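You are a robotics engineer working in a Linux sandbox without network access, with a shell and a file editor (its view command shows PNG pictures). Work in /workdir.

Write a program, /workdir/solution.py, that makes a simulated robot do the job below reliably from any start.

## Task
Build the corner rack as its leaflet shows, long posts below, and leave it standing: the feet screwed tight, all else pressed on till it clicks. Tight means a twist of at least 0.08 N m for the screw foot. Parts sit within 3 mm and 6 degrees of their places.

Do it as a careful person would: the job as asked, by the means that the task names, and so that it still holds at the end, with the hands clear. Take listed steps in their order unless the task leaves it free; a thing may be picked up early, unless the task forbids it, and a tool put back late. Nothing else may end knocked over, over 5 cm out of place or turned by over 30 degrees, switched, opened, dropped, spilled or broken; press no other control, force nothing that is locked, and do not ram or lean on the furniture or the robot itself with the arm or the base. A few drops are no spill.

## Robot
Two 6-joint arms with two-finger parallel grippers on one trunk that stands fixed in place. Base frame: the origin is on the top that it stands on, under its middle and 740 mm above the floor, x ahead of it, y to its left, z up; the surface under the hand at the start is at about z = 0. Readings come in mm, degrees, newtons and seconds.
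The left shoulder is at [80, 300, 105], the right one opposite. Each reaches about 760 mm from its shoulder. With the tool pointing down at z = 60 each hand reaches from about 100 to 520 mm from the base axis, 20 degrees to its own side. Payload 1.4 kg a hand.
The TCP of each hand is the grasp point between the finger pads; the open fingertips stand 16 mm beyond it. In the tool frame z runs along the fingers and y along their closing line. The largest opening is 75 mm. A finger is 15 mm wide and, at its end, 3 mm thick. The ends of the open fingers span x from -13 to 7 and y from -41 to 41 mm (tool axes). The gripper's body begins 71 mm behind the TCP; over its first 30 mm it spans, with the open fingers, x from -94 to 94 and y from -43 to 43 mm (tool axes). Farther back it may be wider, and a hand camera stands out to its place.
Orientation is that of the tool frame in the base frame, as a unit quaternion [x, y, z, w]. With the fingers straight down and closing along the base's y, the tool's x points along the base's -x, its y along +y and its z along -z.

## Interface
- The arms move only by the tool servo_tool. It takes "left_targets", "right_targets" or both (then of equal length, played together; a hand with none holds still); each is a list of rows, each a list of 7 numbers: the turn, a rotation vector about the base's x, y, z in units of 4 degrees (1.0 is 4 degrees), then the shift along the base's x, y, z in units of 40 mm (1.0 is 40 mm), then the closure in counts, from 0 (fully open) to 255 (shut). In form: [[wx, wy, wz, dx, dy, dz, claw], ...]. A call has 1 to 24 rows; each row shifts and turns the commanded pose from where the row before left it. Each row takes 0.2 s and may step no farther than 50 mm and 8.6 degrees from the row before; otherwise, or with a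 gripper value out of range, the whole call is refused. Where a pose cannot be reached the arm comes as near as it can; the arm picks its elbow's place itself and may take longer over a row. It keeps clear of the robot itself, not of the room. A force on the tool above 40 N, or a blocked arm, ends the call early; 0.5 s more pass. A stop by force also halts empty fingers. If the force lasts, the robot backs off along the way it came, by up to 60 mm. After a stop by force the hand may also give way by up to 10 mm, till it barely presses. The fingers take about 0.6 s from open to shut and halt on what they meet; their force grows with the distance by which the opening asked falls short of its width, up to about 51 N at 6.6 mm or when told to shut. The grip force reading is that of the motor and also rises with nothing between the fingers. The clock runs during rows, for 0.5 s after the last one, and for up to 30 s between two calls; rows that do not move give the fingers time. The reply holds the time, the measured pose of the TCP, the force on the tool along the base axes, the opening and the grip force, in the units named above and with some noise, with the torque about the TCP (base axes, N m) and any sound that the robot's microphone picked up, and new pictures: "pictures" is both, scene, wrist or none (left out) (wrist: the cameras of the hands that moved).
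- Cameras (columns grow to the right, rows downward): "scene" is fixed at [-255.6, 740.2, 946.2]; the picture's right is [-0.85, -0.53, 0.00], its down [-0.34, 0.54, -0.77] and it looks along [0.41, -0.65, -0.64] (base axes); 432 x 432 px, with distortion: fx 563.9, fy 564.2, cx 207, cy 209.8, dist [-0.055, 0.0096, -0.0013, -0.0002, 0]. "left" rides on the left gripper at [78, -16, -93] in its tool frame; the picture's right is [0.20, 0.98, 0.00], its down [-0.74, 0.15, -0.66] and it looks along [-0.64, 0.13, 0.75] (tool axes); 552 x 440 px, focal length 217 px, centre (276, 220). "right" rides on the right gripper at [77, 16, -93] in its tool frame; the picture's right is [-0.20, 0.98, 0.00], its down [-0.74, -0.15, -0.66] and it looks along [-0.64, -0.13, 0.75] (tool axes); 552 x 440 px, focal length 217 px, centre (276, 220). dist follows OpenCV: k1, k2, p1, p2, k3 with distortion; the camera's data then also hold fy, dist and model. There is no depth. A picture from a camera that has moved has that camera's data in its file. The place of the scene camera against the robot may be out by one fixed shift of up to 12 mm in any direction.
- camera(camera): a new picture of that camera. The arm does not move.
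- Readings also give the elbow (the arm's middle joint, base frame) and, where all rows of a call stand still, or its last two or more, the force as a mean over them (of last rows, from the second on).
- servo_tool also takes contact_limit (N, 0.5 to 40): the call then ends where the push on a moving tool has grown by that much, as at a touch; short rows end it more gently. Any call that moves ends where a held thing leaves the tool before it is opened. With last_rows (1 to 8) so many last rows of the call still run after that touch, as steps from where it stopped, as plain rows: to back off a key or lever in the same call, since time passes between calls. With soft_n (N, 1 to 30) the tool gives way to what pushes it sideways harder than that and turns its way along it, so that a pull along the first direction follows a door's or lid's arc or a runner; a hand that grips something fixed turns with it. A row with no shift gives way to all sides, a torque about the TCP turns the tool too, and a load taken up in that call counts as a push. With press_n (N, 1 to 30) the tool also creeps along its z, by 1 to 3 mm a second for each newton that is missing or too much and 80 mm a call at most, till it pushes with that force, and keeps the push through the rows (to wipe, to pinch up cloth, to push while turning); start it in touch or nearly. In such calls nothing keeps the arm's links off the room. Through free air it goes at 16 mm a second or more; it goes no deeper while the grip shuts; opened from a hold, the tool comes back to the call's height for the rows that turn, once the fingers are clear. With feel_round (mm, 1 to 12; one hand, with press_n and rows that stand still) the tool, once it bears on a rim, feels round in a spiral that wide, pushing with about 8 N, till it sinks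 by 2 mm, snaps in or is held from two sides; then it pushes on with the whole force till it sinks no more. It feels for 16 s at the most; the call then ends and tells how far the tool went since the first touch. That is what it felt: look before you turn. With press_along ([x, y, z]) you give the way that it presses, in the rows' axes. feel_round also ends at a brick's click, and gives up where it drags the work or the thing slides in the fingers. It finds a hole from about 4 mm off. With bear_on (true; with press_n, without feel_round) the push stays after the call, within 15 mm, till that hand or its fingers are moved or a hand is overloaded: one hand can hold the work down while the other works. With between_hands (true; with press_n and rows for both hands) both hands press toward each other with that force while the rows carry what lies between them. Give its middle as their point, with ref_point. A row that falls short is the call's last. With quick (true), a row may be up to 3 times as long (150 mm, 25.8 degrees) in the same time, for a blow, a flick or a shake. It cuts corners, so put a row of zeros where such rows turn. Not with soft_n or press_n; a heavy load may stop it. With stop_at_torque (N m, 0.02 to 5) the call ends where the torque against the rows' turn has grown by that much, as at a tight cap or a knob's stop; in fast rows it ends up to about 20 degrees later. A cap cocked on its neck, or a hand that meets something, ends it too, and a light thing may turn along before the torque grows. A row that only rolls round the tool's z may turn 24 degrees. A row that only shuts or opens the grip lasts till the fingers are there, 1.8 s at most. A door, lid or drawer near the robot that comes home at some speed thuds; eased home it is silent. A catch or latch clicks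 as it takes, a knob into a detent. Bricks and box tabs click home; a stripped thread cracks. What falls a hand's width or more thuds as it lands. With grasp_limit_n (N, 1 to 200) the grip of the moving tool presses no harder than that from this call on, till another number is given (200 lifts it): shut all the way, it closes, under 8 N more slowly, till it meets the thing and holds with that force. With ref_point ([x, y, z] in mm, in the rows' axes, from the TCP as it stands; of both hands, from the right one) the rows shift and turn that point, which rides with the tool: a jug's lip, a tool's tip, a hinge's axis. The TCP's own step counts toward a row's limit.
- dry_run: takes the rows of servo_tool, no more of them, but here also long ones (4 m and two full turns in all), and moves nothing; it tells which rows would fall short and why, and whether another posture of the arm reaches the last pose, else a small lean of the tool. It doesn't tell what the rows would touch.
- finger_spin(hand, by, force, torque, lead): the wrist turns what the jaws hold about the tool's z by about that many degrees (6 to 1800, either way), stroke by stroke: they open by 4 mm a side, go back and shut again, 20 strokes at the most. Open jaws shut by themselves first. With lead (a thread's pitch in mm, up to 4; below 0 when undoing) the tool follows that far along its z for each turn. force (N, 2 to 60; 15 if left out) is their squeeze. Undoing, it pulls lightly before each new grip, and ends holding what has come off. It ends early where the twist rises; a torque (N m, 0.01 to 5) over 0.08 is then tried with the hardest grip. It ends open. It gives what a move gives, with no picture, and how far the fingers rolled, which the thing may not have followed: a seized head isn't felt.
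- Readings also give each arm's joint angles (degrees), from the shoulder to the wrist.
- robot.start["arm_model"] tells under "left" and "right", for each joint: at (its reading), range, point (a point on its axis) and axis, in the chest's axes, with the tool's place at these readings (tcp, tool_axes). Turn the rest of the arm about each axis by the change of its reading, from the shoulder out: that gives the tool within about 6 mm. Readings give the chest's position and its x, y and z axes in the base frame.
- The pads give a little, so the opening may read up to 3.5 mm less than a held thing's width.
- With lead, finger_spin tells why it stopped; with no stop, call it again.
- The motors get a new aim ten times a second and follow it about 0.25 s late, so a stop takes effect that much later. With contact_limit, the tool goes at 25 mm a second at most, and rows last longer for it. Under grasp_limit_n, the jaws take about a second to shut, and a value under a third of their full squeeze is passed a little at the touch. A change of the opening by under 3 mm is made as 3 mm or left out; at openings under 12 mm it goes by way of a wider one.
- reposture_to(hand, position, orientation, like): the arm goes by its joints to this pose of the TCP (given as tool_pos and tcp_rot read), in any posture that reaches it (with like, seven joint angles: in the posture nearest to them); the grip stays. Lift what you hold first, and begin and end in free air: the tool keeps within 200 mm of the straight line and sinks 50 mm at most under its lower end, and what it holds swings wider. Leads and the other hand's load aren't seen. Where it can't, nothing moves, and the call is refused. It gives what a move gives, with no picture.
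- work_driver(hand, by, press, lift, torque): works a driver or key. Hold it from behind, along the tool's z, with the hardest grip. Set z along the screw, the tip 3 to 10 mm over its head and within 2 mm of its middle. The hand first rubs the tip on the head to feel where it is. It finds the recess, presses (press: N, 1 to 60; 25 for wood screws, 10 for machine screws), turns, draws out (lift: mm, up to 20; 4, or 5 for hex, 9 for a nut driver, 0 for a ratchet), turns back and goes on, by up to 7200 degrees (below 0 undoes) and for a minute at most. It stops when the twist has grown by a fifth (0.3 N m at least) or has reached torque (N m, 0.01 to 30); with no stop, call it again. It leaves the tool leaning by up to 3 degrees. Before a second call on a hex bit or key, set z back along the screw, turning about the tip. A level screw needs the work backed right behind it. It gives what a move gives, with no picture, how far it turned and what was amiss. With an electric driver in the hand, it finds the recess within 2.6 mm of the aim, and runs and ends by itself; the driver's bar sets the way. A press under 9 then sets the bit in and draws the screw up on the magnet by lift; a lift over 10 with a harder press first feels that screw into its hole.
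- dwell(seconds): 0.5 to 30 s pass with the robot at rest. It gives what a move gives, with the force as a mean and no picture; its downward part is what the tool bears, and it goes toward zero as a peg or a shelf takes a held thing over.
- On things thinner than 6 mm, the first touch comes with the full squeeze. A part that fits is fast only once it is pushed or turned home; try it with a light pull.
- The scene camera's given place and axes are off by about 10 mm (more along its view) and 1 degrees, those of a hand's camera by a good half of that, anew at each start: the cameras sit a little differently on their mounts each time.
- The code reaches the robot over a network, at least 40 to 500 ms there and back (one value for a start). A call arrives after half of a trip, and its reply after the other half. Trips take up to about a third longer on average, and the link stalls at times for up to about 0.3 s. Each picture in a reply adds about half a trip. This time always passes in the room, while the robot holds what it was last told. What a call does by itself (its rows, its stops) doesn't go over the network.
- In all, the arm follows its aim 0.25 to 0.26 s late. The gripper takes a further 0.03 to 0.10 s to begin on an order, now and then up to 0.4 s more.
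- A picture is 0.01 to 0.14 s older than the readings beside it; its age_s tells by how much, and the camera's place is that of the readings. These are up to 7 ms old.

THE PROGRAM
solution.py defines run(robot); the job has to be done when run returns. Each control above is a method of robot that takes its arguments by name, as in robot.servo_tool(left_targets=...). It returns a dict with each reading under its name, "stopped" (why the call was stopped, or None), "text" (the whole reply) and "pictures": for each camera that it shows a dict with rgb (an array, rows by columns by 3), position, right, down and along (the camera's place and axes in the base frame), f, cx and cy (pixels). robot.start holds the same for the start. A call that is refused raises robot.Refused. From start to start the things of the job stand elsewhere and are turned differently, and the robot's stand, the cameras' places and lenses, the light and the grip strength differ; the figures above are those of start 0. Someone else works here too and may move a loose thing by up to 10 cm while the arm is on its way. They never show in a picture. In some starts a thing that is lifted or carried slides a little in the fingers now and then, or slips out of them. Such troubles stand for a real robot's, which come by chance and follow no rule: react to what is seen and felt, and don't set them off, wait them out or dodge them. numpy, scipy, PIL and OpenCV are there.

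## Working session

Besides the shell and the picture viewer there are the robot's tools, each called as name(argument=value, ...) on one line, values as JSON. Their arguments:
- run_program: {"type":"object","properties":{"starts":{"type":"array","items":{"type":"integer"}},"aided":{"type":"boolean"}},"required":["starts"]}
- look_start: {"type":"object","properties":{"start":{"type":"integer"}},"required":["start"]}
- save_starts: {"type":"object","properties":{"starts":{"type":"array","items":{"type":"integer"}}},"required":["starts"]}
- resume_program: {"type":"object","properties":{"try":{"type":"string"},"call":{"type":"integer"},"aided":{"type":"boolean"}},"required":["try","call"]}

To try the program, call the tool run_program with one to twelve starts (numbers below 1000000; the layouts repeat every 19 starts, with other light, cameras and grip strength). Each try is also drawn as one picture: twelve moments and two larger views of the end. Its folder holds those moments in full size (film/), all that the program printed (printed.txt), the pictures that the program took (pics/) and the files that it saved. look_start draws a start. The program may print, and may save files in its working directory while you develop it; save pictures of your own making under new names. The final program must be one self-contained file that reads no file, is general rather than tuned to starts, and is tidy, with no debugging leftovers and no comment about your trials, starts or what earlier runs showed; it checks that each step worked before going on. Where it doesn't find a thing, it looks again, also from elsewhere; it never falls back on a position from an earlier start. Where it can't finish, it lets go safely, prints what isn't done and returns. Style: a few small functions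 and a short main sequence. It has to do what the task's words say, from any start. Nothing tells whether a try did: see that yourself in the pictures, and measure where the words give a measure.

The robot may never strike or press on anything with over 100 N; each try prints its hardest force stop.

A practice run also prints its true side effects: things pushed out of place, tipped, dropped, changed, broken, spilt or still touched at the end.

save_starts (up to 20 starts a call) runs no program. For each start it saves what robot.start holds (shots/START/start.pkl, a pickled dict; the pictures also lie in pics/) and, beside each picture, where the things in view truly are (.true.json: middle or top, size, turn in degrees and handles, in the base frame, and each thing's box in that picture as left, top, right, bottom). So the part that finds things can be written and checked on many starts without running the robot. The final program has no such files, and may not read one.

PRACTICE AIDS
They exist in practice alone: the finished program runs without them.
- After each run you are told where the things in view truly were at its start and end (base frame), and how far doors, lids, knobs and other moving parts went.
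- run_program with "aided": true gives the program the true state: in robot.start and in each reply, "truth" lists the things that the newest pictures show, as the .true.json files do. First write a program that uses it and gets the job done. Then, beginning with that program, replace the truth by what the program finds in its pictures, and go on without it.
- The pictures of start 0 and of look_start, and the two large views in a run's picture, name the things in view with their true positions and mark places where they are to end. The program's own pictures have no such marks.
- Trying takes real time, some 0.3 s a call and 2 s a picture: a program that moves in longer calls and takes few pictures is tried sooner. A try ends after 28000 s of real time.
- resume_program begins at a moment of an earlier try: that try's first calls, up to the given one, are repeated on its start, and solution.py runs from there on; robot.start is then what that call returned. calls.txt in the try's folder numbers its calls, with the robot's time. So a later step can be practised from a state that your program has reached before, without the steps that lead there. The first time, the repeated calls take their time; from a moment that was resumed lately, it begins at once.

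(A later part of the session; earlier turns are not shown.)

```bash
cd /workdir; cat src/a_geo.py src/b_shapes.py src/c_vision.py
```

```text
"""Builds the corner rack: feet, long posts, pink tray, short posts, white tray, finials, guard rail.

Lengths are in mm and poses are 4 x 4 matrices in the base frame. The arms are first calibrated on the
trays' hole patterns; every part is then measured in the hand cameras before it is gripped or set in.
"""
import collections
import contextlib
import functools
import itertools

import cv2
import numpy as np
from scipy.linalg import block_diag
from scipy.ndimage import gaussian_filter, map_coordinates
from scipy.optimize import least_squares
from scipy.spatial import ConvexHull, cKDTree
from scipy.spatial.transform import Rotation

UP = np.array([0.0, 0.0, 1.0])


class Trouble(Exception):
    """A step that could not be done."""


# ---------------------------------------------------------------- poses

def turn(axis, degrees):
    """Turn about axis 0, 1 or 2; an array of angles gives an array of poses."""
    a = np.radians(degrees)
    i, j = (axis + 1) % 3, (axis + 2) % 3
    T = np.tile(np.eye(4), np.shape(a) + (1, 1))
    T[..., i, i] = T[..., j, j] = np.cos(a)
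    T[..., j, i], T[..., i, j] = np.sin(a), -np.sin(a)
    return T


def shift(x=0.0, y=0.0, z=0.0):
    p = np.stack(np.broadcast_arrays(x, y, z), -1)
    T = np.tile(np.eye(4), p.shape[:-1] + (1, 1))
    T[..., :3, 3] = p
    return T


def pose(R, p):
    T = shift(*p)
    T[:3, :3] = R
    return T


def inv(T):
    return np.linalg.inv(T)


def place(T, points):
    """Points (n x 3) carried by one pose or by an array of poses."""
    return np.asarray(points, float) @ np.swapaxes(T[..., :3, :3], -1, -2) + T[..., None, :3, 3]


def spot(T, point):
    return place(T, [point])[..., 0, :]


def nudge(T, step, about=(0, 0, 0)):
    """T turned (degrees) about its own point and shifted, both along the base axes."""
    c = spot(T, about)
    return pose(Rotation.from_rotvec(step[:3], degrees=True).as_matrix(), c + step[3:]) @ shift(*-c) @ T


def gap(A, B, about=(0, 0, 0)):
    """The step that nudges B onto A."""
    w = Rotation.from_matrix((A @ inv(B))[..., :3, :3]).as_rotvec(degrees=True)
    return np.concatenate([w, spot(A, about) - spot(B, about)], -1)


def norm(v):
    return np.linalg.norm(v, axis=-1)


def unit(v):
    return v / (norm(v)[..., None] + 1e-12)


def heading(v):
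    return np.degrees(np.arctan2(v[..., 1], v[..., 0]))


def lean(T):
    """Degrees between a pose's z axis and the vertical."""
    return np.degrees(np.arccos(np.clip(T[..., 2, 2], -1, 1)))


def grid(*ranges):
    return [g.ravel() for g in np.meshgrid(*ranges, indexing="ij")]


# ---------------------------------------------------------------- arm kinematics
# Joints: swing, shoulder, elbow, wrist pitch, wrist side, roll.

UPPER_ARM, FOREARM, ELBOW_KINK, WRIST = 264.0, 252.2, 13.77, 74.0
SHOULDER, TCP_FROM_WRIST = (20.0, 0.0, 105.0), np.array([44.0, 0.0, 166.3])
JOINT_LOW = np.array([-120.0, -88, 2, -88, -88, -118])
JOINT_HIGH = np.array([120.0, 118, 175, 88, 88, 118])


def links(base, q):
    """Poses of the shoulder, elbow, pitch joint, side joint and tool."""
    q = np.moveaxis(np.asarray(q, float), -1, 0)
    shoulder = shift(*base) @ turn(2, q[0]) @ shift(*SHOULDER) @ turn(1, q[1])
    elbow = shoulder @ shift(z=UPPER_ARM) @ turn(1, q[2] - ELBOW_KINK)
    pitch = elbow @ shift(z=FOREARM) @ turn(1, q[3] + ELBOW_KINK)
    side = pitch @ shift(z=WRIST) @ turn(0, q[4])
    return shoulder, elbow, pitch, side, side @ turn(2, q[5]) @ shift(*TCP_FROM_WRIST)


def joints_for(base, T):
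    """Joint angles for tool poses; NaN where the arm is too short."""
    wrist = spot(T, -TCP_FROM_WRIST) - base
    swing = heading(wrist)
    R = (turn(2, -swing) @ T)[..., :3, :3]
    pitch = np.arctan2(R[..., 0, 2], R[..., 2, 2]) % (2 * np.pi)
    side, roll = np.arcsin(np.clip(-R[..., 1, 2], -1, 1)), np.arctan2(R[..., 1, 0], R[..., 1, 1])
    out = norm(wrist[..., :2]) - SHOULDER[0] - WRIST * np.sin(pitch)
    up = wrist[..., 2] - SHOULDER[2] - WRIST * np.cos(pitch)
    cosine = (out ** 2 + up ** 2 - UPPER_ARM ** 2 - FOREARM ** 2) / (2 * UPPER_ARM * FOREARM)
    bend = np.arccos(np.where(np.abs(cosine) <= 1, cosine, np.nan))
    upper = np.arctan2(out, up) - np.arctan2(FOREARM * np.sin(bend), UPPER_ARM + FOREARM * np.cos(bend))
    elbow = bend + np.radians(ELBOW_KINK)
    return np.degrees(np.stack([np.radians(swing), upper, elbow, pitch - upper - elbow, side, roll], -1))


def joint_room(q):
    """Degrees left to the nearest joint limit."""
    return np.nan_to_num(np.minimum(q - JOINT_LOW, JOINT_HIGH - q).min(-1), nan=-99.0)


def tool_at(point, toward, tilt=0.0, roll=0.0, side=0.0):
    """Tool pose: straight down, then tilted so that the fingers point along the heading `toward`."""
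    return shift(*point) @ turn(2, toward) @ turn(1, 180 - np.asarray(tilt)) @ turn(0, side) @ turn(2, roll)


# ---------------------------------------------------------------- shapes

FAR = 25.0


def arc(radius, z, degrees, centre=(0, 0)):
    a = np.radians(degrees)
    return np.c_[centre[0] + radius * np.cos(a), centre[1] + radius * np.sin(a), np.full(len(a), z)]


def barrel(*profile, centre=(0, 0)):
    """Corners of a round piece, from (radius, z) pairs."""
    return np.vstack([arc(r, z, np.arange(0, 360, 12), centre) for r, z in profile])


def box(xs, ys, zs):
    return np.array(list(itertools.product(xs, ys, zs)), float)


def slab(outline, *heights):
    return np.array([[p[0], p[1], z] for p in outline for z in heights])


def edge(points):
    """A sharp edge as rows of point and direction."""
    return np.c_[points, unit(np.gradient(points, axis=0, edge_order=2))]


def rim(radius, z, centre, count):
    return edge(arc(radius, z, np.arange(-1, count + 1) * 360 / count, centre))[1:-1]


def surface(corners, spacing):
    """Points spread evenly over a convex piece."""
    points = []
    for triangle in corners[ConvexHull(corners).simplices]:
        a, b, c = np.roll(triangle, 1 - norm(triangle - np.roll(triangle, 1, 0)).argmin(), 0)
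        u, v = grid(*[np.linspace(0, 1, int(norm(side) * 1.5 / spacing) + 2) for side in (b - a, c - a)])
        points.append((a + u[:, None] * (b - a)) * (1 - v[:, None]) + v[:, None] * c)
    points = np.vstack(points)
    points = points[np.argsort(-norm(points - corners.mean(0)))]
    return points[np.unique(np.floor(points / spacing).astype(int) @ [1, 1000, 1000000], return_index=True)[1]]


class Shape:
    """A union of convex pieces. It is seen by its sharp edges, or by its outline in a colour (`tint`)."""

    def __init__(self, pieces, spacing=4.0, edges=None, tint=None):
        self.pieces, self.edges, self.tint = pieces, edges, tint
        self.planes = [np.unique(ConvexHull(p).equations.round(5), axis=0) for p in pieces]
        spacings = np.broadcast_to(spacing, len(pieces))
        skins, corners = [surface(*pair) for pair in zip(pieces, spacings)], np.vstack(pieces)
        self.skin, self.pads = np.vstack(skins), np.repeat(np.maximum(spacings - 4, 0) / 2, list(map(len, skins)))
        self.middle, self.half = (corners.min(0) + corners.max(0)) / 2, np.ptp(corners, axis=0) / 2
        self.reach = norm(corners - self.middle).max()

    def distance(self, points, far=FAR):
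        """A lower bound of the points' distance from the shape, below zero inside; rough beyond `far`."""
        distance = np.maximum.reduce([np.abs(points[..., k] - self.middle[k]) - self.half[k] for k in range(3)])
        near = distance < far
        if near.any():
            closest = np.minimum.reduce([(p[:, :3] @ points[near].T + p[:, 3:]).max(0) for p in self.planes])
            distance[near] = np.maximum(closest, distance[near])
        return distance

    def hides(self, eye, points, slack=1.5):
        """Which points lie behind the shape as seen from the eye, all in the shape's frame."""
        rays, hidden = points - eye, np.zeros(len(points), bool)
        length = norm(rays)
        near = norm(np.cross(rays, self.middle - eye)) < self.reach * length
        for planes in self.planes if near.any() else []:
            slope = rays[near] @ planes[:, :3].T + 1e-9
            hit = -(planes[:, :3] @ eye + planes[:, 3]) / slope
            enter, leave = np.where(slope < 0, hit, 0).max(1), np.where(slope > 0, hit, 9).min(1)
            hidden[near] |= (enter < leave) & (enter < 1 - slack / length[near])
        return hidden


# A tray's frame: origin under its corner socket, x along its middle line, z up when it stands upright.
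SIDE = 128.5
SOCKETS = np.array([[0, 0], [1, 1], [1, -1]]) * SIDE / np.sqrt(2)
RAIL_SOCKETS = np.array([[113.6, 57.9], [113.6, -57.9]])
TRAY_HEIGHT, WALL_TOP, FLOOR_TOP = 30.0, 27.6, 2.7
DRAINS = np.vstack([arc(r, 0, np.linspace(-33, 33, n))
                    for r, n in ((35.1, 3), (55.2, 5), (75.3, 7), (95.4, 9), (113.4, 9))])


def side_wall(sign, offset, z, lengths):
    return place(turn(2, 45 * sign), [[s, sign * offset, z] for s in lengths])


def tray_shape(rail_sockets=False):
    walls = [np.vstack([side_wall(s, d, 0, (0, SIDE)) for d in (9.0, 6.5)]) for s in (1, -1)]
    walls += [np.vstack([arc(SIDE + d, 0, [a, a + 15]) for d in (9.5, 7.0)]) for a in range(-45, 45, 15)]
    pieces = [slab(w, 0, WALL_TOP) for w in walls] + [slab(np.vstack(walls), 0, FLOOR_TOP)]
    pieces += [barrel((10.4, 0), (10.4, TRAY_HEIGHT), centre=c) for c in SOCKETS]
    edges = [rim(r, z, c, 8) for c in DRAINS for r, z in ((2.7, 0.6), (3.2, FLOOR_TOP))]
    edges += [rim(8.7, z, c, 32) for c in SOCKETS for z in (0, TRAY_HEIGHT)]
    for out, z in ((9.0, 0.3), (9.0, WALL_TOP), (6.4, WALL_TOP)):
        edges += [edge(side_wall(s, out, z, np.linspace(14, SIDE - 14, 20))) for s in (1, -1)]
        edges += [edge(arc(SIDE + out, z, np.linspace(-38, 38, 36)))]
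    if rail_sockets:
        pieces += [barrel((6.0, 0), (6.0, TRAY_HEIGHT), centre=c) for c in RAIL_SOCKETS]
        edges += [rim(4.9, TRAY_HEIGHT, c, 16) for c in RAIL_SOCKETS]
    return Shape(pieces, 7, np.vstack(edges))


TRAY, TOP_TRAY = tray_shape(), tray_shape(rail_sockets=True)

BRASS, BLACK = np.array([0.0, 1.0, -1.0]), np.full(3, -1 / 3)


def post_shape(length):
    return Shape([barrel((6.2, 0), (7, 1), (7, length - 1), (6.2, length))], tint=BRASS)


def rail_shape(radius=3.2, height=44.2, mitre=6.0):
    """The guard rail; its origin lies between the ends of its legs."""
    x, y = RAIL_SOCKETS[0]
    bend, spread = np.hypot(x, y), np.degrees(np.arctan2(y, x))
    bar = arc(bend, height, np.linspace(-1, 1, 7) * (spread - np.degrees(mitre / bend)), (-x, 0))
    line = np.vstack([[[0, -y, 0], [0, -y, height - mitre]], bar, [[0, y, height - mitre], [0, y, 0]]])
    pieces = []
    for a, b in zip(line, line[1:]):
        along = Rotation.align_vectors([b - a], [UP])[0].as_matrix()
        pieces.append(place(pose(along, a), barrel((radius, 0), (radius, norm(b - a)))[::2]))
    return Shape(pieces, tint=BRASS)


# Feet and finials have their origin at the peg's end and posts at one end, with z along the axis.
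FOOT = Shape([barrel((7, 0), (7, 12)), barrel((13.6, 12), (13.6, 28))], tint=BLACK)
FINIAL = Shape([barrel((6.2, 0), (7, 1), (7, 12)), barrel((10.5, 12), (10.5, 21), (9.3, 25.5), (6, 28.8), (2, 30))], tint=BRASS)
LONG_POST, SHORT_POST, RAIL = post_shape(108), post_shape(76), rail_shape()

# The wooden block holds the parts in rows of three holes.
BLOCK_TOP, BLOCK_COLUMNS, BLOCK_ROWS = 21.0, (56, 0, -56), {"foot": -105, "finial": -49, "short post": 7, "long post": 63}


def block_shape():
    edges = [edge(np.linspace([-135, y, z], [135, y, z], 50)) for y in (-84, 84) for z in (0.5, BLOCK_TOP)]
    edges += [edge(np.linspace([x, -76, z], [x, 76, z], 30)) for x in (-142, 142) for z in (0.5, BLOCK_TOP)]
    edges += [rim(7.7, BLOCK_TOP, (BLOCK_ROWS["finial"], y), 24) for y in BLOCK_COLUMNS]
    return Shape([box((-142, 142), (-84, 84), (0, BLOCK_TOP))], 50, np.vstack(edges))


BLOCK = block_shape()

# A finger's frame is the tool's, moved out to its pad; it is given for the finger on the +y side.
FINGER_LAYERS = [box((-8, 6), (0, 3), [17]), box((-26, 6), (0, 7), [0]), box((-46, 7), (0, 14), [-20]),
                 box((-68, 8), (0, 30), [-37]), box((-100, 10), (0, 30), [-50, -65])]
FINGERS = {sign: Shape([np.vstack(pair) * [1, sign, 1] for pair in zip(FINGER_LAYERS, FINGER_LAYERS[1:])], [4, 7, 10, 15])
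           for sign in (1, -1)}
PALM = Shape([box((-95, 14), (-46, 46), (-85, -62))], 16)
FINGERTIP, OPEN = np.array([4.8, 39.7, 17.2]), 75.0
CAMERAS = {name: Shape([box((68, 102), (y - 16, y + 16), (-124, -90)), box((-16, 75), (y - 14, y + 14), (-130, -100))], 16)
           for name, y in (("left", -16), ("right", 16))}
GRIP_MOTOR = Shape([barrel((30, -180), (30, -85), centre=(-44, 0))[::2]], 20)
SIDE_MOTOR = Shape([box((-84, 32), (-32, 32), (-34, 32))], 24)
LINKS = [Shape([barrel((r, -25), (r, length + 20))[::2]], 28) for r, length in ((42, UPPER_ARM), (36, FOREARM), (34, 30))]


class Part:
    """A thing on the table, in the rack or in a hand; its pose is kept relative to what carries it."""

    def __init__(self, name, shape, T):
        self.name, self.shape, self.carrier, self.offset = name, shape, None, T
        self.lost = self.fast = False
        self.origin, self.seat, self.grip, self.turned = T, None, None, 0

    @property
    def fitted(self):
        return self.seat is not None

    @property
    def pose(self):
        return self.offset if self.carrier is None else self.carrier.pose @ self.offset

    @pose.setter
    def pose(self, T):
        self.offset = T if self.carrier is None else inv(self.carrier.pose) @ T

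    @property
    def middle(self):
        return spot(self.pose, self.shape.middle)

    @property
    def root(self):
        """The part itself, or the lowest tray that it is fast with."""
        return self.carrier.root if self.fast else self

    def shift_to(self, T):
        """Puts the part at a pose, together with all that it is fast with."""
        self.root.pose = T @ inv(self.pose) @ self.root.pose

    def rides_on(self, carrier):
        return self is carrier or self.carrier is carrier or isinstance(self.carrier, Part) and self.carrier.rides_on(carrier)

    def fit(self, tray, seat, fast=False):
        self.carrier, self.offset, self.seat, self.fast = tray, seat, seat, fast

    def hand_to(self, carrier):
        T, self.carrier = self.pose, carrier
        self.pose = T


# ---------------------------------------------------------------- pictures

FOCAL, CENTRE, SIZE = 217.0, np.array([275.5, 219.5]), np.array([552, 440])


def pixels(points):
    """Pixels of points given in the camera's frame."""
    return FOCAL * points[..., :2] / np.maximum(points[..., 2:], 1.0) + CENTRE


def sample(image, at):
    """An image's values at pixel positions."""
    if image.ndim == 3:
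        return np.stack([sample(image[..., c], at) for c in range(image.shape[2])], -1)
    return map_coordinates(image, [at[..., 1], at[..., 0]], order=1, mode="nearest")


class View:
    """What a hand's camera sees at given joint readings."""

    def __init__(self, arm, reading):
        self.arm, self.reading, self.opening = arm, reading, arm.opening
        self.locate()

    def locate(self):
        self.tool = self.arm.model.true_pose(self.reading)
        self.camera = self.tool @ self.arm.model.mount

    def project(self, points):
        return pixels(place(inv(self.camera), points))

    def on_level(self, at, z):
        """Where the rays through these pixels meet the level z."""
        rays = np.c_[(at - CENTRE) / FOCAL, np.ones(len(at))] @ self.camera[:3, :3].T
        return self.camera[:3, 3] + rays * ((z - self.camera[2, 3]) / np.minimum(rays[:, 2], -1e-3))[:, None]

    def sees(self, points, blockers=(), slack=1.5):
        """Which points are in the picture and hidden neither by the hand nor by a (shape, pose) blocker."""
        local = place(inv(self.camera), points)
        seen = (local[:, 2] > 20) & (np.abs(pixels(local) - CENTRE) < SIZE / 2 - 4).all(1)
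        hand = [(FINGERS[s], self.tool @ shift(y=s * self.opening / 2)) for s in (1, -1)] + [(PALM, self.tool)]
        for shape, T in hand + list(blockers):
            seen[seen] = ~shape.hides(spot(inv(T), self.camera[:3, 3]), place(inv(T), points[seen]), slack)
        return seen


class Shot(View):
    """A picture from a hand's camera."""

    def __init__(self, arm, rgb):
        super().__init__(arm, arm.reading)
        self.rgb, self.tones = rgb, np.log(cv2.GaussianBlur(rgb.astype("f4"), (0, 0), 0.5) + 12)


def sharp_edges(shot, shape, T, blockers):
    """The visible edge points of a shape (in its frame) and their normals in the picture."""
    edges = shape.edges[shot.sees(place(T, shape.edges[:, :3]), [(shape, T), *blockers])]
    along = unit(shot.project(place(T, edges[:, :3] + 0.1 * edges[:, 3:])) - shot.project(place(T, edges[:, :3])))
    return edges[:, :3], along[:, ::-1] * [-1, 1]


def outline(shot, shape, T, blockers):
    """The visible points of a shape's outline (in its frame) and their outward normals in the picture."""
    points, normals, view = [], [], inv(shot.camera) @ T
    for piece in shape.pieces:
        at = np.clip(pixels(place(view, piece)), -600, 1200)
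        loop = cv2.convexHull(at.astype("f4"), returnPoints=False).ravel()
        loop = np.r_[loop, loop[0]]
        sides = np.diff(at[loop], axis=0)
        run = np.r_[0, np.cumsum(norm(sides))]
        stops = np.arange(1, run[-1], 2.0)
        points.append(np.stack([np.interp(stops, run, axis) for axis in piece[loop].T], 1))
        normals.append(unit(sides[np.searchsorted(run, stops) - 1])[:, ::-1] * [1, -1])
    points, normals = np.vstack(points), np.vstack(normals)
    beyond = place(inv(view), 3 * (place(view, points) + np.c_[normals, np.zeros(len(points))]))
    seen = ~shape.hides(inv(view)[:3, 3], beyond) & shot.sees(place(T, points), blockers)
    return points[seen], normals[seen]


def strongest_step(shot, at, normals, span, tint):
    """For each pixel, the place along its normal where the tone changes most (or a tint ends), if there is one."""
    offsets = np.arange(-span - 0.5, span + 0.51, 0.25)
    tones = sample(shot.tones, at[:, None] + offsets[:, None] * normals[:, None])
    change, offsets = tones[:, :-4] - tones[:, 4:], offsets[2:-2]
    change = norm(change) if tint is None else change @ tint
    best, height = change.argmax(1), change.max(1)
    peak = np.clip(change - 0.7 * height[:, None], 0, None) * (np.abs(offsets - offsets[best, None]) < 1.3)
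    found = (best > 0) & (best < len(offsets) - 1) & (height > 0.05)
    blur = 0.0 if tint is None else 0.35  # a dark or strongly coloured thing looks this much smaller
    return at + ((peak * offsets).sum(1) / (peak.sum(1) + 1e-9) + blur)[:, None] * normals, found


def edge_equations(shot, members, blockers, span, slip):
    """Rows of an edge point's miss, its normal and its derivatives by a nudge and a swelling; and the number of points tried."""
    rows, tried, centre = [], 0, spot(members[0][1], members[0][0].middle)
    for k, (shape, T) in enumerate(members):
        points, normals = (sharp_edges if shape.tint is None else outline)(shot, shape, T, [*blockers, *members[:k], *members[k + 1:]])
        points, tried = place(T, points), tried + len(points)
        at = shot.project(points)
        target, found = strongest_step(shot, at + slip, normals, span, shape.tint)
        slopes = np.stack([((shot.project(points + 0.01 * e) - at) * normals).sum(1) / 0.01 for e in np.eye(3)], 1)
        turns, swells = np.radians(np.cross(points - centre, slopes)), np.full(len(at), shape.tint is not None)
        rows.append(np.c_[((target - at) * normals).sum(1), normals, turns, slopes, swells][found])
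    return np.vstack(rows), tried


class Fit:
    """A shape's pose, refined on its edges. `doubt`: degrees and mm by which the guess may be out, along `axes`.

    Each of several pictures may slip a little against the others, as the arm's place is not known exactly,
    and an outline may look a little too wide or too narrow. `attached` are shapes that move with it, with their offsets.
    """

    def __init__(self, shape, guess, shots, doubt, blockers=(), spans=(4, 3, 2, 2, 1.5, 1.5), axes=np.eye(4), attached=()):
        axes, count = np.kron(np.eye(2), axes[:3, :3]), len(shots)
        prior = block_diag(axes / np.square(doubt) @ axes.T, 8, np.eye(2 * count) * (4 if count > 1 else 1e9))
        self.pose, step = guess, np.zeros(7 + 2 * count)
        for span in spans:
            members = [(shape, self.pose), *[(other, self.pose @ offset) for other, offset in attached]]
            rows, tried = zip(*[edge_equations(shot, members, blockers, span, slip) for shot, slip in zip(shots, step[7:].reshape(-1, 2))])
            slopes = np.c_[np.vstack(rows)[:, 3:], block_diag(*[r[:, 1:3] for r in rows])]
            misses, drift = np.vstack(rows)[:, 0], np.r_[gap(self.pose, guess, shape.middle), np.zeros(1 + 2 * count)]
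            step[:6] = 0
            for _ in range(4):
                weighted = slopes.T / (1 + ((misses - slopes @ step) / (span / 4)) ** 2)
                step = np.linalg.solve(weighted @ slopes + prior, weighted @ misses - prior @ drift)
            self.pose = nudge(self.pose, step[:6], shape.middle)
        known = (weighted @ slopes)[:7, :7]
        self.certainty = known[:6, :6] - np.outer(known[6, :6], known[6, :6]) / (known[6, 6] + prior[6, 6])
        self.hits = int((np.abs(misses - slopes @ step) < 0.8).sum())
        self.quality = self.hits / max(sum(tried), 1)

    @property
    def weights(self):
        """The matrix that turns a step away from this fit into misses of unit spread."""
        return inv(np.linalg.cholesky(inv(self.certainty + 1e-4 * np.eye(6)) + np.diag([0.15] * 3 + [0.4] * 3) ** 2))


# ---------------------------------------------------------------- finding trays

def round_spots(shot):
    """Centres of the small spots that are darker than their surroundings in some colour."""
    darker = (np.log(cv2.medianBlur(shot.rgb, 25).astype("f4") + 12) - shot.tones).max(2) > 0.22
    _, _, stats, centres = cv2.connectedComponentsWithStats(darker.astype("u1"), connectivity=4)
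    w, h, area = stats[:, 2:].T
    return centres[(area > 5) & (area < 300) & (area > 0.5 * w * h) & (np.maximum(w, h) < 2.8 * np.minimum(w, h))]


def drain_matches(points):
    """Ways to lay a tray's drain holes on points of a level, best first, as (point, hole) index arrays."""
    holes, seen = DRAINS[:, 0] + 1j * DRAINS[:, 1], points[:, 0] + 1j * points[:, 1]
    a, b = np.nonzero(np.abs(np.abs(holes[:, None] - holes) - 20) < 4)
    i, j = np.nonzero(np.triu(np.abs(np.abs(seen[:, None] - seen) - 21) < 7))
    if len(i) < 8:
        return []
    picks = np.linspace(0, len(i) - 1, min(len(i), 60)).astype(int)
    i, j = i[picks, None], j[picks, None]
    factor = (seen[j] - seen[i]) / (holes[b] - holes[a])
    laid = (seen[i][..., None] + factor[..., None] * (holes - holes[a, None])).reshape(-1, len(holes))
    distance, nearest = cKDTree(points[:, :2]).query(np.stack([laid.real, laid.imag], -1))
    close = distance < 3.5
    return [(nearest[k][close[k]], np.flatnonzero(close[k]))
            for k in np.argsort(-np.exp(-(distance / 3) ** 2).sum(1))[:150] if close[k].sum() >= 8]


def pose_from_drains(shot, spots, pairs, z):
    """The pose of a tray, seen from the side whose floor lies at z in its frame, and the spots that it explains."""
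    holes, (used, matched) = DRAINS * [1, 1 if z else -1, 1] + z * UP, pairs
    lens = np.array([[FOCAL, 0, CENTRE[0]], [0, FOCAL, CENTRE[1]], [0, 0, 1]])
    for limit in (4, 2.5, 1.5):
        if len(used) < 8:
            return None, used
        _, w, p = cv2.solvePnP(holes[matched], spots[used], lens, None, flags=cv2.SOLVEPNP_SQPNP)
        T = pose(Rotation.from_rotvec(w.ravel()).as_matrix(), p.ravel())
        distance, nearest = cKDTree(spots).query(pixels(place(T, holes)))
        used, matched = nearest[distance < limit], np.flatnonzero(distance < limit)
    return shot.camera @ T, used


def tray_name(shot, T):
    """A tray's name by the colour of its floor."""
    floor = place(T, np.vstack([arc(r, 1, np.linspace(-30, 30, 15)) for r in (46, 66, 86, 105)]))
    floor = floor[shot.sees(floor)]
    if len(floor) < 10:
        return None
    red, green, blue = np.median(sample(shot.tones, shot.project(floor)), axis=0) - shot.arm.table_tone
    return "pink" if red - 2 * green + blue > 0.22 else "grey" if green < 0.2 else "white"


def trays_in(shot, level=15):
    """The trays that a picture shows well, as a dict of name and fit."""
    spots, found = round_spots(shot), {}
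    for _ in range(3):
        if len(spots) < 12:
            break
        options = [(*pose_from_drains(shot, spots, pairs, FLOOR_TOP), pairs)
                   for pairs in drain_matches(shot.on_level(spots, level))[:25]]
        if not options:
            break
        upright, used, pairs = max(options, key=lambda option: len(option[1]))
        if len(used) < 13:
            break
        name, inverted = tray_name(shot, upright), upright @ shift(z=FLOOR_TOP) @ turn(0, 180)
        shape = TOP_TRAY if name == "white" else TRAY
        fit = max((Fit(shape, T, [shot], [3] * 3 + [5] * 3) for T in (upright, inverted)), key=lambda f: f.hits)
        if name and fit.quality > 0.55 and name not in found:
            found[name] = fit
        spots = np.delete(spots, used, axis=0)
    return found
```

```bash
cd /workdir; cat src/f_arm.py src/e_calib.py
```

```text
# ---------------------------------------------------------------- driving the arms

BASES = {"left": np.array([60.0, 300.0, 0.0]), "right": np.array([60.0, -300.0, 0.0])}
GIVE = np.degrees(1 / np.array([80.0, 80, 80, 10, 10, 10]))  # degrees off its aim at which a joint gives one N m
PLAY = np.array([1.0, 1.5, 2.0, 4.0, 3.5, 3.0])  # most degrees by which a load and friction hold a joint off its aim
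ROW_UNITS, ROW_TURN, QUICK_TURN, ROW_SHIFT = np.array([4, 4, 4, 40, 40, 40]), 7.0, 16.0, 30.0


class Stopped(Trouble):
    """The robot ended a move early."""


class Link:
    """The robot's controls, keeping the newest readings and counting the clicks heard."""

    def __init__(self, robot):
        self.robot, self.state, self.snaps = robot, robot.start, 0
        self.arms = [Arm(self, name) for name in BASES]

    def call(self, control, **arguments):
        try:
            self.state = getattr(self.robot, control)(**arguments)
        except self.robot.Refused as refusal:
            raise Trouble(f"the robot refused {control}: {refusal}") from refusal
        self.snaps += str(self.state.get("heard")).count("snap")
        return self.state


class Arm:
    """One arm. Poses given to it are true poses; it works out the readings that belong to them."""

    def __init__(self, link, name):
        self.link, self.name, self.base, self.claw, self.table_tone = link, name, BASES[name], 0, None
        self.aim, picture = self.reading, link.state["pictures"][name]
        camera = pose(np.transpose([picture[k] for k in ("right", "down", "along")]), picture["position"])
        self.model = Calibration(self.base, self.reading, inv(self.read_pose) @ camera)

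    def read(self, key):
        return self.link.state[f"{self.name}_{key}"]

    @property
    def read_pose(self):
        return pose(Rotation.from_quat(self.read("tcp_rot")).as_matrix(), self.read("tool_pos"))

    @property
    def reading(self):
        return joints_for(self.base, self.read_pose)

    @property
    def pose(self):
        return self.model.true_pose(self.reading)

    @property
    def opening(self):
        return self.read("gripper_width")

    @property
    def other(self):
        return next(arm for arm in self.link.arms if arm is not self)

    def body(self, readings, opening):
        """The arm's shapes and their poses, from the upper arm to the fingers."""
        *frames, side, tool = self.model.true_links(readings)
        hand = [(SIDE_MOTOR, side), (GRIP_MOTOR, tool), (CAMERAS[self.name], tool), (PALM, tool)]
        return [*zip(LINKS, frames), *hand, *[(FINGERS[s], tool @ shift(y=s * opening / 2)) for s in (1, -1)]]

    def look(self):
        return Shot(self, self.link.robot.camera(camera=self.name)["pictures"][self.name]["rgb"])

    def follow(self, aims, pace=ROW_SHIFT, rest=1, **options):
        """Commands these joint readings one after another, by at most `pace` mm a row, then rests."""
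        path = [self.aim]
        for aim in aims:
            path += list(joint_line(path[-1], aim, pace, QUICK_TURN if "quick" in options else ROW_TURN)[1:])
        poses = links(self.base, path + path[-1:] * rest)[-1]
        rows = [[*map(float, step / ROW_UNITS), self.claw] for step in gap(poses[1:], poses[:-1])]
        for first in range(0, len(rows), 24):
            reply = self.link.call("servo_tool", **{f"{self.name}_targets": rows[first:first + 24]}, **options)
            stopped = reply["stopped"] or next((key for key in reply if "out of reach" in key), None)
            if stopped:
                self.aim, self.other.aim = self.reading, self.other.reading
                raise Stopped(stopped)
        self.aim = path[-1]

    @property
    def lead(self):
        """By how much weight and friction hold the joints off their aims."""
        return np.clip(self.aim - self.reading, -PLAY, PLAY)

    def glide(self, T, pace=10.0):
        """Moves the tool from where it truly is along a straight line, by at most `pace` mm a row."""
        start = self.pose
        step = gap(T, start)
        count = int(max(norm(step[:3]) / (pace / 2), norm(step[3:]) / pace)) + 1
        self.follow(self.model.reading_for(np.array([nudge(start, step * (k + 1) / count) for k in range(count)])) + self.lead)

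    def settle(self, T, within=0.7, about=(0, 0, 0)):
        """Brings the tool to a pose and takes out what the joints' friction leaves over at a point of it."""
        for _ in range(8):
            miss = norm(gap(T, self.pose, about).reshape(2, 3)).max()
            if miss < within:
                break
            self.glide(T, np.clip(miss / 3, 3, 10))

    def strain(self, T, force, point=(0, 0, 0)):
        """How far beyond their readings the soft joints must aim for a point of the tool at poses T to push with a force."""
        readings = self.model.reading_for(T)[..., None, :] + np.eye(7, 6, -1) * 0.01
        work = spot(self.model.true_pose(readings), point) @ force / 1000
        return (GIVE + SAG) * (work[..., 1:] - work[..., :1]) / np.radians(0.01)

    def leaning(self, T, force, point=(0, 0, 0)):
        return self.model.reading_for(T) + self.strain(T, force, point)

    def open_to(self, width):
        claw = claw_for(width)
        if claw != self.claw:
            self.claw = claw
            self.follow([], rest=3, grasp_limit_n=200)

    def grip(self, newtons=200):
        self.claw = 255
        self.follow([], rest=6, grasp_limit_n=newtons)


def claw_for(width):
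    return int(round(255 * (1 - min(width, OPEN) / OPEN)))


def joint_line(start, goal, pace, degrees=ROW_TURN):
    """Readings between two postures, close enough together to be rows."""
    if not np.isfinite(goal).all():
        raise Trouble("a goal lies out of reach")
    poses = links((0, 0, 0), np.linspace(start, goal, 21))[-1]
    steps = gap(poses[1:], poses[:-1]) * 20
    return np.linspace(start, goal, int(max(norm(steps[:, :3]).max() / degrees, norm(steps[:, 3:]).max() / pace)) + 2)


# Survey views as distance and heading from the arm's base, height, tilt, roll and side tilt.
SURVEY = {
    "right": [(420, 18, 180, 22), (430, -4, 180, 22), (330, -6, 165, 9), (230, -8, 160, 4), (150, -8, 150, 6),
              (170, 25, 150, 3), (190, 55, 145, 0), (300, 10, 165, 8), (300, 45, 145, 2), (390, 40, 150, 15),
              (330, 35, 135, 5, 60), (330, 35, 135, 5, -60), (330, 35, 135, 10, 0, 25), (330, 35, 135, 10, 0, -25),
              (400, 32, 135, 35), (270, 30, 140, 0, 30), (270, 30, 140, 0, -30), (340, 62, 140, 5), (420, 58, 150, 20)],
    "left": [(420, -25, 150, 18), (320, -35, 145, 3), (200, -50, 145, 0), (290, -65, 145, 0), (400, -50, 150, 15),
             (270, -45, 130, 0, 60), (270, -45, 130, 0, -60), (270, -45, 130, 5, 0, 25), (270, -45, 130, 5, 0, -25),
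             (330, -45, 130, 35)]}
RAISED, PARKED = (337, 0, 165, 10), (250, 0, 200, 20)


def polar(arm, distance, toward, z, *angles):
    """The readings for a tool pose given as in SURVEY."""
    return arm.model.reading_for(tool_at(arm.base + arc(distance, z, [toward])[0], toward, *angles))


def survey(arm):
    """Pictures of the table from above; the arm ends parked."""
    shots = []
    for view in SURVEY[arm.name]:
        arm.follow([polar(arm, *view)])
        shots.append(arm.look())
    arm.follow([polar(arm, *PARKED)])
    arm.table_tone = table_tone(shots)
    return shots


# ---------------------------------------------------------------- calibration

SAG = np.array([0.0, 0.04, 0.0, 0.4, 0.9, 0.0])  # degrees by which each joint gives way to a N m
BASE_PITCH = -0.9
# Likely size of the joint offsets, of the camera's turn and shift on its mount, and of the base's turn and shift.
CALIBRATION_DOUBT = np.r_[0.4, 0.3, 0.5, 2.5, 1.5, 2.0, [0.5] * 3, [6.0] * 3, 0.2, 0.3, 0.05, [0.7] * 3]


def sag(q):
    """Degrees by which the joints yield to the arm's own weight."""
    *frames, tool = links((0, 0, 0), q)
    at = [T[..., :3, 3] for T in frames]
    weights = [((at[0] + at[1]) / 2, 13), ((at[1] + at[2]) / 2, 10), (at[3], 5), (spot(tool, (-44, 0, -120)), 10)]
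    torques = np.zeros(np.shape(q))
    for j, (T, axis) in enumerate(zip(frames, (1, 1, 1, 0))):
        moment = sum(newtons * (centre - at[j]) / 1000 for centre, newtons in weights[j:])
        torques[..., j + 1] = (np.cross(moment, -UP) * T[..., :3, axis]).sum(-1)
    return torques * SAG


class Calibration:
    """Tells where a hand and its camera truly are from the joint readings, which hold at the home pose."""

    def __init__(self, base, home, given_mount, errors=np.zeros(18)):
        self.base, self.home, self.given_mount, self.errors = base, home, given_mount, errors
        self.offsets, self.mount = errors[:6], nudge(given_mount, errors[6:12])
        self.frame = nudge(np.eye(4), errors[12:] + [0, BASE_PITCH, 0, 0, 0, 0], base)
        drift = links(base, home)[-1][:3, 3] - self.true_pose(home)[:3, 3]
        self.frame = shift(*(drift + errors[15:])) @ self.frame

    def with_errors(self, errors):
        return Calibration(self.base, self.home, self.given_mount, errors)

    def true_links(self, reading):
        return [self.frame @ T for T in links(self.base, reading + self.offsets + sag(reading))]

    def true_pose(self, reading):
        return self.true_links(reading)[-1]

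    def reading_for(self, T):
        q = joints_for(self.base, inv(self.frame) @ T) - self.offsets
        return q - sag(q)

    def room(self, reading):
        """Degrees left to the nearest joint limit, by the readings and in truth."""
        return np.minimum(joint_room(reading), joint_room(reading + self.offsets) + 1)


def table_tone(shots):
    """The table's colour as one camera shows it."""
    table = np.stack(grid(np.arange(100, 540, 10), np.arange(-420, 250, 10), [0]), 1)
    return np.median(np.vstack([sample(s.tones, s.project(table[s.sees(table)])) for s in shots]), axis=0)


def fingertip_pixels(shots):
    """The ends of the open fingers: the top corners of what stays dark while the hand moves."""
    steady = np.percentile([s.tones[..., 0] for s in shots], 75, axis=0) - shots[0].arm.table_tone[0]
    dark = cv2.resize(steady.astype("f4"), None, fx=4, fy=4) < -0.7
    _, labels, stats, _ = cv2.connectedComponentsWithStats(dark.astype("u1"))
    rows, columns = np.nonzero(labels == 1 + stats[1:, 4].argmax())
    tips = []
    for _ in range(2):
        end = (rows < rows.min() + 10) & (np.abs(columns - columns[rows.argmin()]) < 80)
        tips.append([columns[end].mean(), rows.min()])
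        other = np.abs(columns - tips[-1][0]) > 330
        rows, columns = rows[other], columns[other]
    return (np.array(sorted(tips)) + 0.5) / 4 - 0.5


def laid_flat(T, shape):
    """The nearest pose in which a tray lies on the table, either way up."""
    x, y, _ = spot(T, shape.middle)
    return shift(x, y, TRAY_HEIGHT / 2) @ turn(2, heading(T[:3, 0])) @ turn(0, 180 * (lean(T) > 90)) @ shift(*-shape.middle)


class Sighting:
    """A tray's pose in one camera's frame, with the weights that its fit deserves."""

    def __init__(self, name, shot, fit):
        self.name, self.arm, self.reading = name, shot.arm, shot.reading
        self.seen, self.flat, self.weights = inv(shot.camera) @ fit.pose, laid_flat(fit.pose, TRAY), fit.weights


def calibrate(arms, sightings, fingertips):
    """Fits the arms' errors so that all sightings of each tray agree. Returns the trays' poses."""
    trays = {}
    for name in {s.name for s in sightings}:
        poses = np.array([s.flat for s in sightings if s.name == name])
        trays[name] = min(poses, key=lambda T: norm(gap(poses, T, TRAY.middle)).sum())
    sightings = [s for s in sightings if norm(gap(s.flat, trays[s.name], TRAY.middle)) < 70]
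    own = [[s for s in sightings if s.arm is arm] for arm in arms]
    if min(map(len, own)) < 5:
        raise Trouble("too few views of the trays to calibrate the arms")

    def unpack(x):
        models = [arm.model.with_errors(e * CALIBRATION_DOUBT) for arm, e in zip(arms, x[:36].reshape(2, 18))]
        return models, {name: nudge(T, np.r_[0, 0, step, 0], TRAY.middle)
                        for (name, T), step in zip(trays.items(), x[36:].reshape(-1, 3))}

    def misses(x):
        models, poses = unpack(x)
        out = []
        for model, views, tips in zip(models, own, fingertips):
            seen = model.true_pose(np.array([s.reading for s in views])) @ model.mount @ [s.seen for s in views]
            errors = gap(seen, np.array([poses[s.name] for s in views]), TRAY.middle)
            errors = np.einsum("nij,nj->ni", [s.weights for s in views], errors)
            out.append((errors / (1 + norm(errors)[:, None] ** 2 / 25) ** 0.25).ravel())
            out.append((pixels(place(inv(model.mount), [FINGERTIP * [1, -1, 1], FINGERTIP])) - tips).ravel() / 0.5)
        return np.concatenate([x[:36], *out])

    models, poses = unpack(least_squares(misses, np.zeros(36 + 3 * len(trays)), ftol=1e-5).x)
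    for arm, model in zip(arms, models):
        arm.model = model
    return poses
```

```bash
cd /workdir; cat src/g_plan.py
```

```text
# ---------------------------------------------------------------- planning

MARGIN, BACK = 16.0, 36.0  # the clearance kept on the way, and the length of a straight approach
SPARE, RISE = 14.0, 28.0  # how much wider than a part the fingers open, and how far it is lifted straight up
SHUT, TIP = 4.0, (-1, 0, 17)  # the opening of fingers that press on something, and where they press
SPINS = turn(2, np.arange(0, 360, 15))


class Scene:
    """The parts of the job and the fixed things around them."""

    def __init__(self, arms):
        self.arms, self.parts, self.fixtures = arms, [], []

    def add(self, name, shape, T, carrier=None):
        self.parts.append(Part(name, shape, T))
        self.parts[-1].hand_to(carrier)
        return self.parts[-1]

    def named(self, name):
        return [part for part in self.parts if part.name == name]

    def loose(self, name):
        return [part for part in self.named(name) if not part.fitted]

    def the(self, name):
        return self.named(name)[0]

    def seated(self, tray, seat):
        """The part that sits at a seat of a tray, if any."""
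        return next((p for p in self.parts if p.fitted and p.carrier is tray and norm(gap(p.seat, seat, p.shape.middle)[3:]) < 1), None)

    def things(self, *left_out):
        """Shapes and poses of the parts, without those that ride on the given parts or arms."""
        return [(p.shape, p.pose) for p in self.parts if not p.lost and not any(map(p.rides_on, left_out))]

    def riding(self, carrier, poses):
        """Shapes and poses of what rides on a part or an arm, were that at the given poses."""
        return [(p.shape, poses @ inv(carrier.pose) @ p.pose) for p in self.parts if p.rides_on(carrier)]

    def besides(self, *parts):
        return [(p.shape, p.pose) for p in self.parts if not p.lost and p not in parts]

    def obstacles(self, arm, *left_out):
        other = arm.other
        return self.things(arm, *left_out) + self.fixtures + [TABLE] + other.body(other.reading, other.opening)

    @contextlib.contextmanager
    def imagined(self):
        """Lets the parts be moved about in thought, and puts them back."""
        saved = [dict(vars(part)) for part in self.parts]
        try:
            yield
        finally:
            for part, state in zip(self.parts, saved):
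                vars(part).update(state)

    def room_for(self, part, poses):
        """The clearance of a part from all else on the table, at each of some poses."""
        return clearances(self.riding(part, poses), self.things(part) + self.fixtures).min(0)

    def free(self, arm, readings):
        """The clearance of an arm and its load at each of some readings."""
        moving = arm.body(readings, arm.opening)[1:] + self.riding(arm, arm.model.true_pose(readings))
        return clearances(moving, self.obstacles(arm)).min(0)


def clearances(moving, obstacles):
    """For each obstacle and each pose of the moving shapes, the distance between them, up to FAR."""
    result = np.full((len(obstacles), *moving[0][1].shape[:-2]), FAR)
    for shape, poses in moving:
        centres, points = spot(poses, shape.middle), None
        for row, (obstacle, T) in zip(result, obstacles):
            back = inv(T)
            near = obstacle.distance(place(back, centres), -np.inf) < shape.reach + FAR
            if near.any():
                points = place(poses, shape.skin) if points is None else points
                pads = shape.pads if obstacle.reach < 700 else 0  # a wall has no corner to poke between the points
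                row[near] = np.minimum(row[near], (obstacle.distance(place(back, points[near])) - pads).min(-1))
    return result


def route(scene, arm, goal):
    """Postures to pass through, the goal included, that keep the arm and its load clear of everything."""
    ends = np.array([arm.aim, goal])
    end_points, end_free = arm.model.true_pose(ends)[:, :3, 3], scene.free(arm, ends)

    def clear(readings, margin):
        away = norm(arm.model.true_pose(readings)[:, None, :3, 3] - end_points)
        return scene.free(arm, readings) >= np.minimum((end_free - 2 + margin * away / 100).min(1), margin)

    def passable(a, b, margin):
        line = joint_line(a, b, 10)
        return all(clear(line[k::3], margin).all() for k in range(min(3, len(line))))

    def length(a, b):
        return norm((a - b) * [1, 1, 0.8, 0.5, 0.5, 0.3])

    if passable(*ends, MARGIN):
        return [goal]
    trees = [[[end]] for end in ends]
    for margin, spread in itertools.product((MARGIN, MARGIN * 0.6, MARGIN * 0.3), (1, 2, 0.4, 3)):
        vias = ends[0] + np.clip(RANDOM.uniform(-0.4, 1.4, (150, 1)), 0, 1) * (goal - ends[0])
        vias += spread * (RANDOM.normal(size=(150, 6)) * [6, 8, 8, 10, 8, 10] + [0, -10, 0, -3, 0, 0])
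        vias = vias[arm.model.room(vias) > 3]
        vias = vias[clear(vias, margin)]
        for via in vias[np.argsort(length(vias, ends[0]) + length(vias, goal))][:30]:
            nearby = [tree[:1] + sorted(tree[1:], key=lambda path: length(path[-1], via))[:1] for tree in trees]
            joined = [next((path for path in paths if passable(path[-1], via, margin)), None) for paths in nearby]
            if all(joined):
                return [*joined[0][1:], via, *joined[1][::-1]]
            for tree, path in zip(trees, joined):
                tree += [path + [via]] if path else []
    raise Trouble(f"the {arm.name} arm finds no free way")


class Grips(collections.namedtuple("Grips", "tool style width opening")):
    """Ways to hold a part: the tool's pose in its frame, a cost, the width between the pads and the opening before."""

    @classmethod
    def of(cls, tools, styles, widths, spare=SPARE):
        return cls(np.array(tools), *np.broadcast_arrays(np.zeros(len(tools)) + styles, widths, widths + spare))

    def only(self, chosen):
        return Grips(*(field[chosen] for field in self))


@functools.cache
def grips_for(shape):
    if shape in (TRAY, TOP_TRAY):
        holds = [(side_wall(s, 7.75, 15, [along])[0], 45 * s, abs(along - 52) / 25) for s in (1, -1) for along in (38, 52, 68, 88)]
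        holds += [(arc(SIDE + 8.2, 15, [a])[0], a + 90, 0.3 + abs(a) / 12) for a in ((-12, 0, 12) if shape is TOP_TRAY else (-24, -12, 0, 12, 24))]
        ways = [(tool_at(p, along + flip, tilt) @ shift(z=-8), cost + abs(tilt) / 80)
                for p, along, cost in holds for flip in (0, 180) for tilt in (-12, 0, 12, 24, 34, 44)]
        width = 2.5
    elif shape is RAIL:
        x, bend = RAIL_SOCKETS[0, 0], norm(RAIL_SOCKETS[0])
        ways = [(shift(-x) @ turn(2, a) @ shift(bend, 0, 44.2) @ turn(1, side) @ tool_at((0, 0, 0), 90 + flip, tilt) @ shift(z=-14),
                 abs(a) / 25 + abs(side) / 90 + abs(tilt) / 60)
                for a in (-12, 0, 12) for side in range(-105, 106, 15) for flip in (0, 180) for tilt in (-15, 0, 15, 30, 42)]
        width = 6.4
    else:
        height, depths, width = {FOOT: (22, [12], 27.2), FINIAL: (18, [11], 21.0)}.get(shape, (2 * shape.half[2] - 14, [4, 12], 14.0))
        ways = [(tool_at((0, 0, height), 0, tilt) @ shift(z=-depth), abs(tilt) / 70 + depth / 40)
                for tilt in (-100, -90, -80, -70, -60, -52, -25, -12, 0, 10, 20, 28, 36, 44, 64, 72, 80, 90, 100) for depth in depths]
    grips = Grips.of(*zip(*ways), width)
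    fingers = [(FINGERS[s], grips.tool @ shift(y=s * grips.opening / 2)) for s in (1, -1)]
    return grips.only(clearances(fingers, [(shape, np.eye(4))])[0] > 1)


def rough_grips(part, count=20000, spare=5.5):
    """Ways to lift a small part from any side, good enough to lay it down elsewhere."""
    tools = tool_at((0, 0, 0), RANDOM.uniform(0, 360, count), 48 * RANDOM.random(count) ** 0.7, RANDOM.uniform(0, 360, count))
    pieces = [place(part.pose, piece) for piece in part.shape.pieces]
    corners = np.vstack(pieces)
    if part.shape in (FOOT, FINIAL):
        across = tools[:, :3, 1] @ corners.T
        a, b = corners[across.argmin(1)], corners[across.argmax(1)]
    else:
        rods = np.array([piece.reshape(2, -1, 3).mean(1) for piece in pieces])[RANDOM.integers(len(pieces), size=count)]
        along = rods[:, 1] - rods[:, 0]
        tools[:, :3, 1] = unit(np.cross(tools[:, :3, 2], along))
        tools[:, :3, 0] = np.cross(tools[:, :3, 1], tools[:, :3, 2])
        middle = rods[:, 0] + along * RANDOM.uniform(0.15, 0.85, (count, 1))
        a, b = [middle + tools[:, :3, 1] * grips_for(part.shape).width[0] / 2 * s for s in (-1, 1)]
    skew, width, rake = np.abs(np.einsum("ni,nij->jn", b - a, tools[:, :3, :3]))
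    tools[:, :3, 3] = (a + b) / 2
    tools = tools @ shift(1 + RANDOM.uniform(-1, 1, count) * np.maximum(3.5 - skew / 2, 0), 0, rake / 2 - TIP[2])
    lowest = place(tools, box((-8, 6), [0], [TIP[2]]))[..., 2].min(1) - np.abs(tools[:, 2, 1]) * ((width + spare) / 2 + 3)
    bite, slant = np.minimum((lowest - corners[:, 2].min() - 0.5) / -tools[:, 2, 2], 6), np.hypot(skew, rake) / width
    grips = Grips.of(inv(part.pose) @ tools @ shift(z=bite), 3 / np.maximum(bite, 1) + 2 * slant, width, spare)
    return grips.only((bite > 1.5) & (skew < 10) & (slant < 0.5))


def equals(shape):
    """The turns that leave a part as it is."""
    if shape in (LONG_POST, SHORT_POST):
        return np.vstack([SPINS, SPINS @ shift(z=2 * shape.half[2]) @ turn(0, 180)])
    return SPINS if shape in (FOOT, FINIAL) else np.eye(4)[None]


def station_costs(arm, tools, opening, obstacles):
    """How awkward it is to bring the hand to each pose along its fingers and to rise from it; inf if impossible."""
    costs, first, opening = np.zeros(len(tools)), None, np.broadcast_to(opening, len(tools))
    for share, before, after in ((1, 0, 0), (0.3, 0, BACK / 2), (0.3, 0, BACK), (0.3, RISE, 0)):
        possible = np.flatnonzero(np.isfinite(costs))
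        readings = arm.model.reading_for(shift(z=before) @ tools[possible] @ shift(z=-after))
        first = readings if first is None else first
        room = np.where(np.abs(readings - first[possible]).max(-1) < 40, arm.model.room(readings), 0)
        costs[possible] += np.where(room > 2.5, 2 * share / np.maximum(room, 1), np.inf)
        readings, possible = readings[room > 2.5], possible[room > 2.5]
        if len(possible):
            clear = clearances(arm.body(readings, opening[possible])[1:], obstacles)
            costs[possible] += share * np.where(clear > 0.2, 6 / (np.abs(clear) + 2) - 6 / (FAR + 2), np.inf).sum(0)
    return costs


def grip_costs(arm, grips, poses, obstacles):
    """The costs of gripping or letting go a part at each of some poses (rows) in each way (columns)."""
    tools = poses[:, None] @ grips.tool
    return station_costs(arm, tools.reshape(-1, 4, 4), np.tile(grips.opening, len(poses)), obstacles).reshape(tools.shape[:2])


def best_ways(arm, grips, T, obstacles, count=40):
    """The cheapest ways to grip or let go a part at a pose, with what each costs there."""
    costs = grip_costs(arm, grips, T[None], obstacles)[0] + grips.style
    return grips._replace(style=costs).only(np.argsort(costs)[:min(count, np.isfinite(costs).sum())])


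class Errand:
    """Bringing a part to a goal with one arm, past the obstacles as they stand now."""

    def __init__(self, scene, arm, part, goal, grips=None):
        self.arm, self.part, self.obstacles, self.ways = arm, part, scene.obstacles(arm, part), equals(part.shape)
        grips = grips or grips_for(part.shape)
        costs = grip_costs(arm, grips, goal @ self.ways, self.obstacles).min(0) + grips.style
        self.grips = grips._replace(style=costs).only(np.isfinite(costs))
        self.cost, self.grip = self.plan(part.pose)

    def plan(self, T):
        """The cost and the best grip, if the part lay at T."""
        costs = grip_costs(self.arm, self.grips, T @ self.ways, self.obstacles) + self.grips.style
        if not np.isfinite(costs).any():
            return np.inf, None
        way, grip = np.unravel_index(costs.argmin(), costs.shape)
        return costs.min(), self.grips.only(grip)._replace(tool=self.ways[way] @ self.grips.tool[grip])


def errands_for(scene, parts, goal, grips=None):
    """The ways to bring one of some parts to a goal, cheapest first."""
    errands = [Errand(scene, arm, part, goal, grips) for part in parts for arm in scene.arms]
    return sorted(errands, key=lambda errand: (errand.cost, norm(errand.part.middle - errand.arm.base)))


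def tips_at(tools, points, opening):
    """Tool poses, turned as given, that have the lowest corner of the fingertips at the level of points and their middle over them."""
    tips = place(tools, box((-8, 6), (-3 - opening / 2, 3 + opening / 2), [TIP[2]]))
    return shift(*(points - np.c_[tips.mean(1)[:, :2], tips[..., 2].min(1)]).T) @ tools


def touches(arm, points, tilts):
    """Tool poses that set the nearly shut fingertips on any of some points, from various sides."""
    k, toward, tilt, roll = grid(range(len(points)), [-25, 0, 25], tilts, [-90, -45, 0, 45, 90])
    return tips_at(tool_at((0, 0, 0), heading(points[k] - arm.base) + toward, tilt, roll), points[k], SHUT)


def choose_views(scene, arm, points, count, apart_from=()):
    """Readings from which an arm's camera sees the points well, each from another direction."""
    centre, number = points.mean(0), 600
    toward = heading(centre - arm.base) + RANDOM.uniform(-45, 45, number)
    tools = tool_at((0, 0, 0), toward, RANDOM.uniform(-10, 55, number), RANDOM.uniform(-110, 110, number))
    distance = RANDOM.uniform(170, 250, (number, 1)) + norm(points - centre).max() / 2
    tools[:, :3, 3] = centre - (tools @ arm.model.mount @ shift(*(distance * unit(np.array([0, -0.55, 1]))).T))[:, :3, 3]
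    readings = arm.model.reading_for(tools)
    readings = readings[arm.model.room(readings) > 5][:120]
    views = [View(arm, q) for q in readings[scene.free(arm, readings) > FAR - 1][:50]] if len(readings) else []
    if not views:
        return []
    blockers, rays = scene.things() + arm.other.body(arm.other.reading, arm.other.opening), np.array([v.camera[:3, 3] - centre for v in views])
    worth = np.array([v.sees(points, blockers).mean() for v in views]) * unit(rays)[:, 2].clip(0.3, 0.7) ** 0.5 / norm(rays)
    chosen, taken = [], [unit(p - centre) for p in apart_from]
    for _ in range(count):
        novelty = np.min([norm(np.cross(unit(rays), ray)) for ray in taken], axis=0) if taken else 1
        best = np.argmax(worth * (novelty + 0.1))
        chosen, taken = chosen + [views[best].reading], taken + [unit(rays[best])]
    return chosen
```

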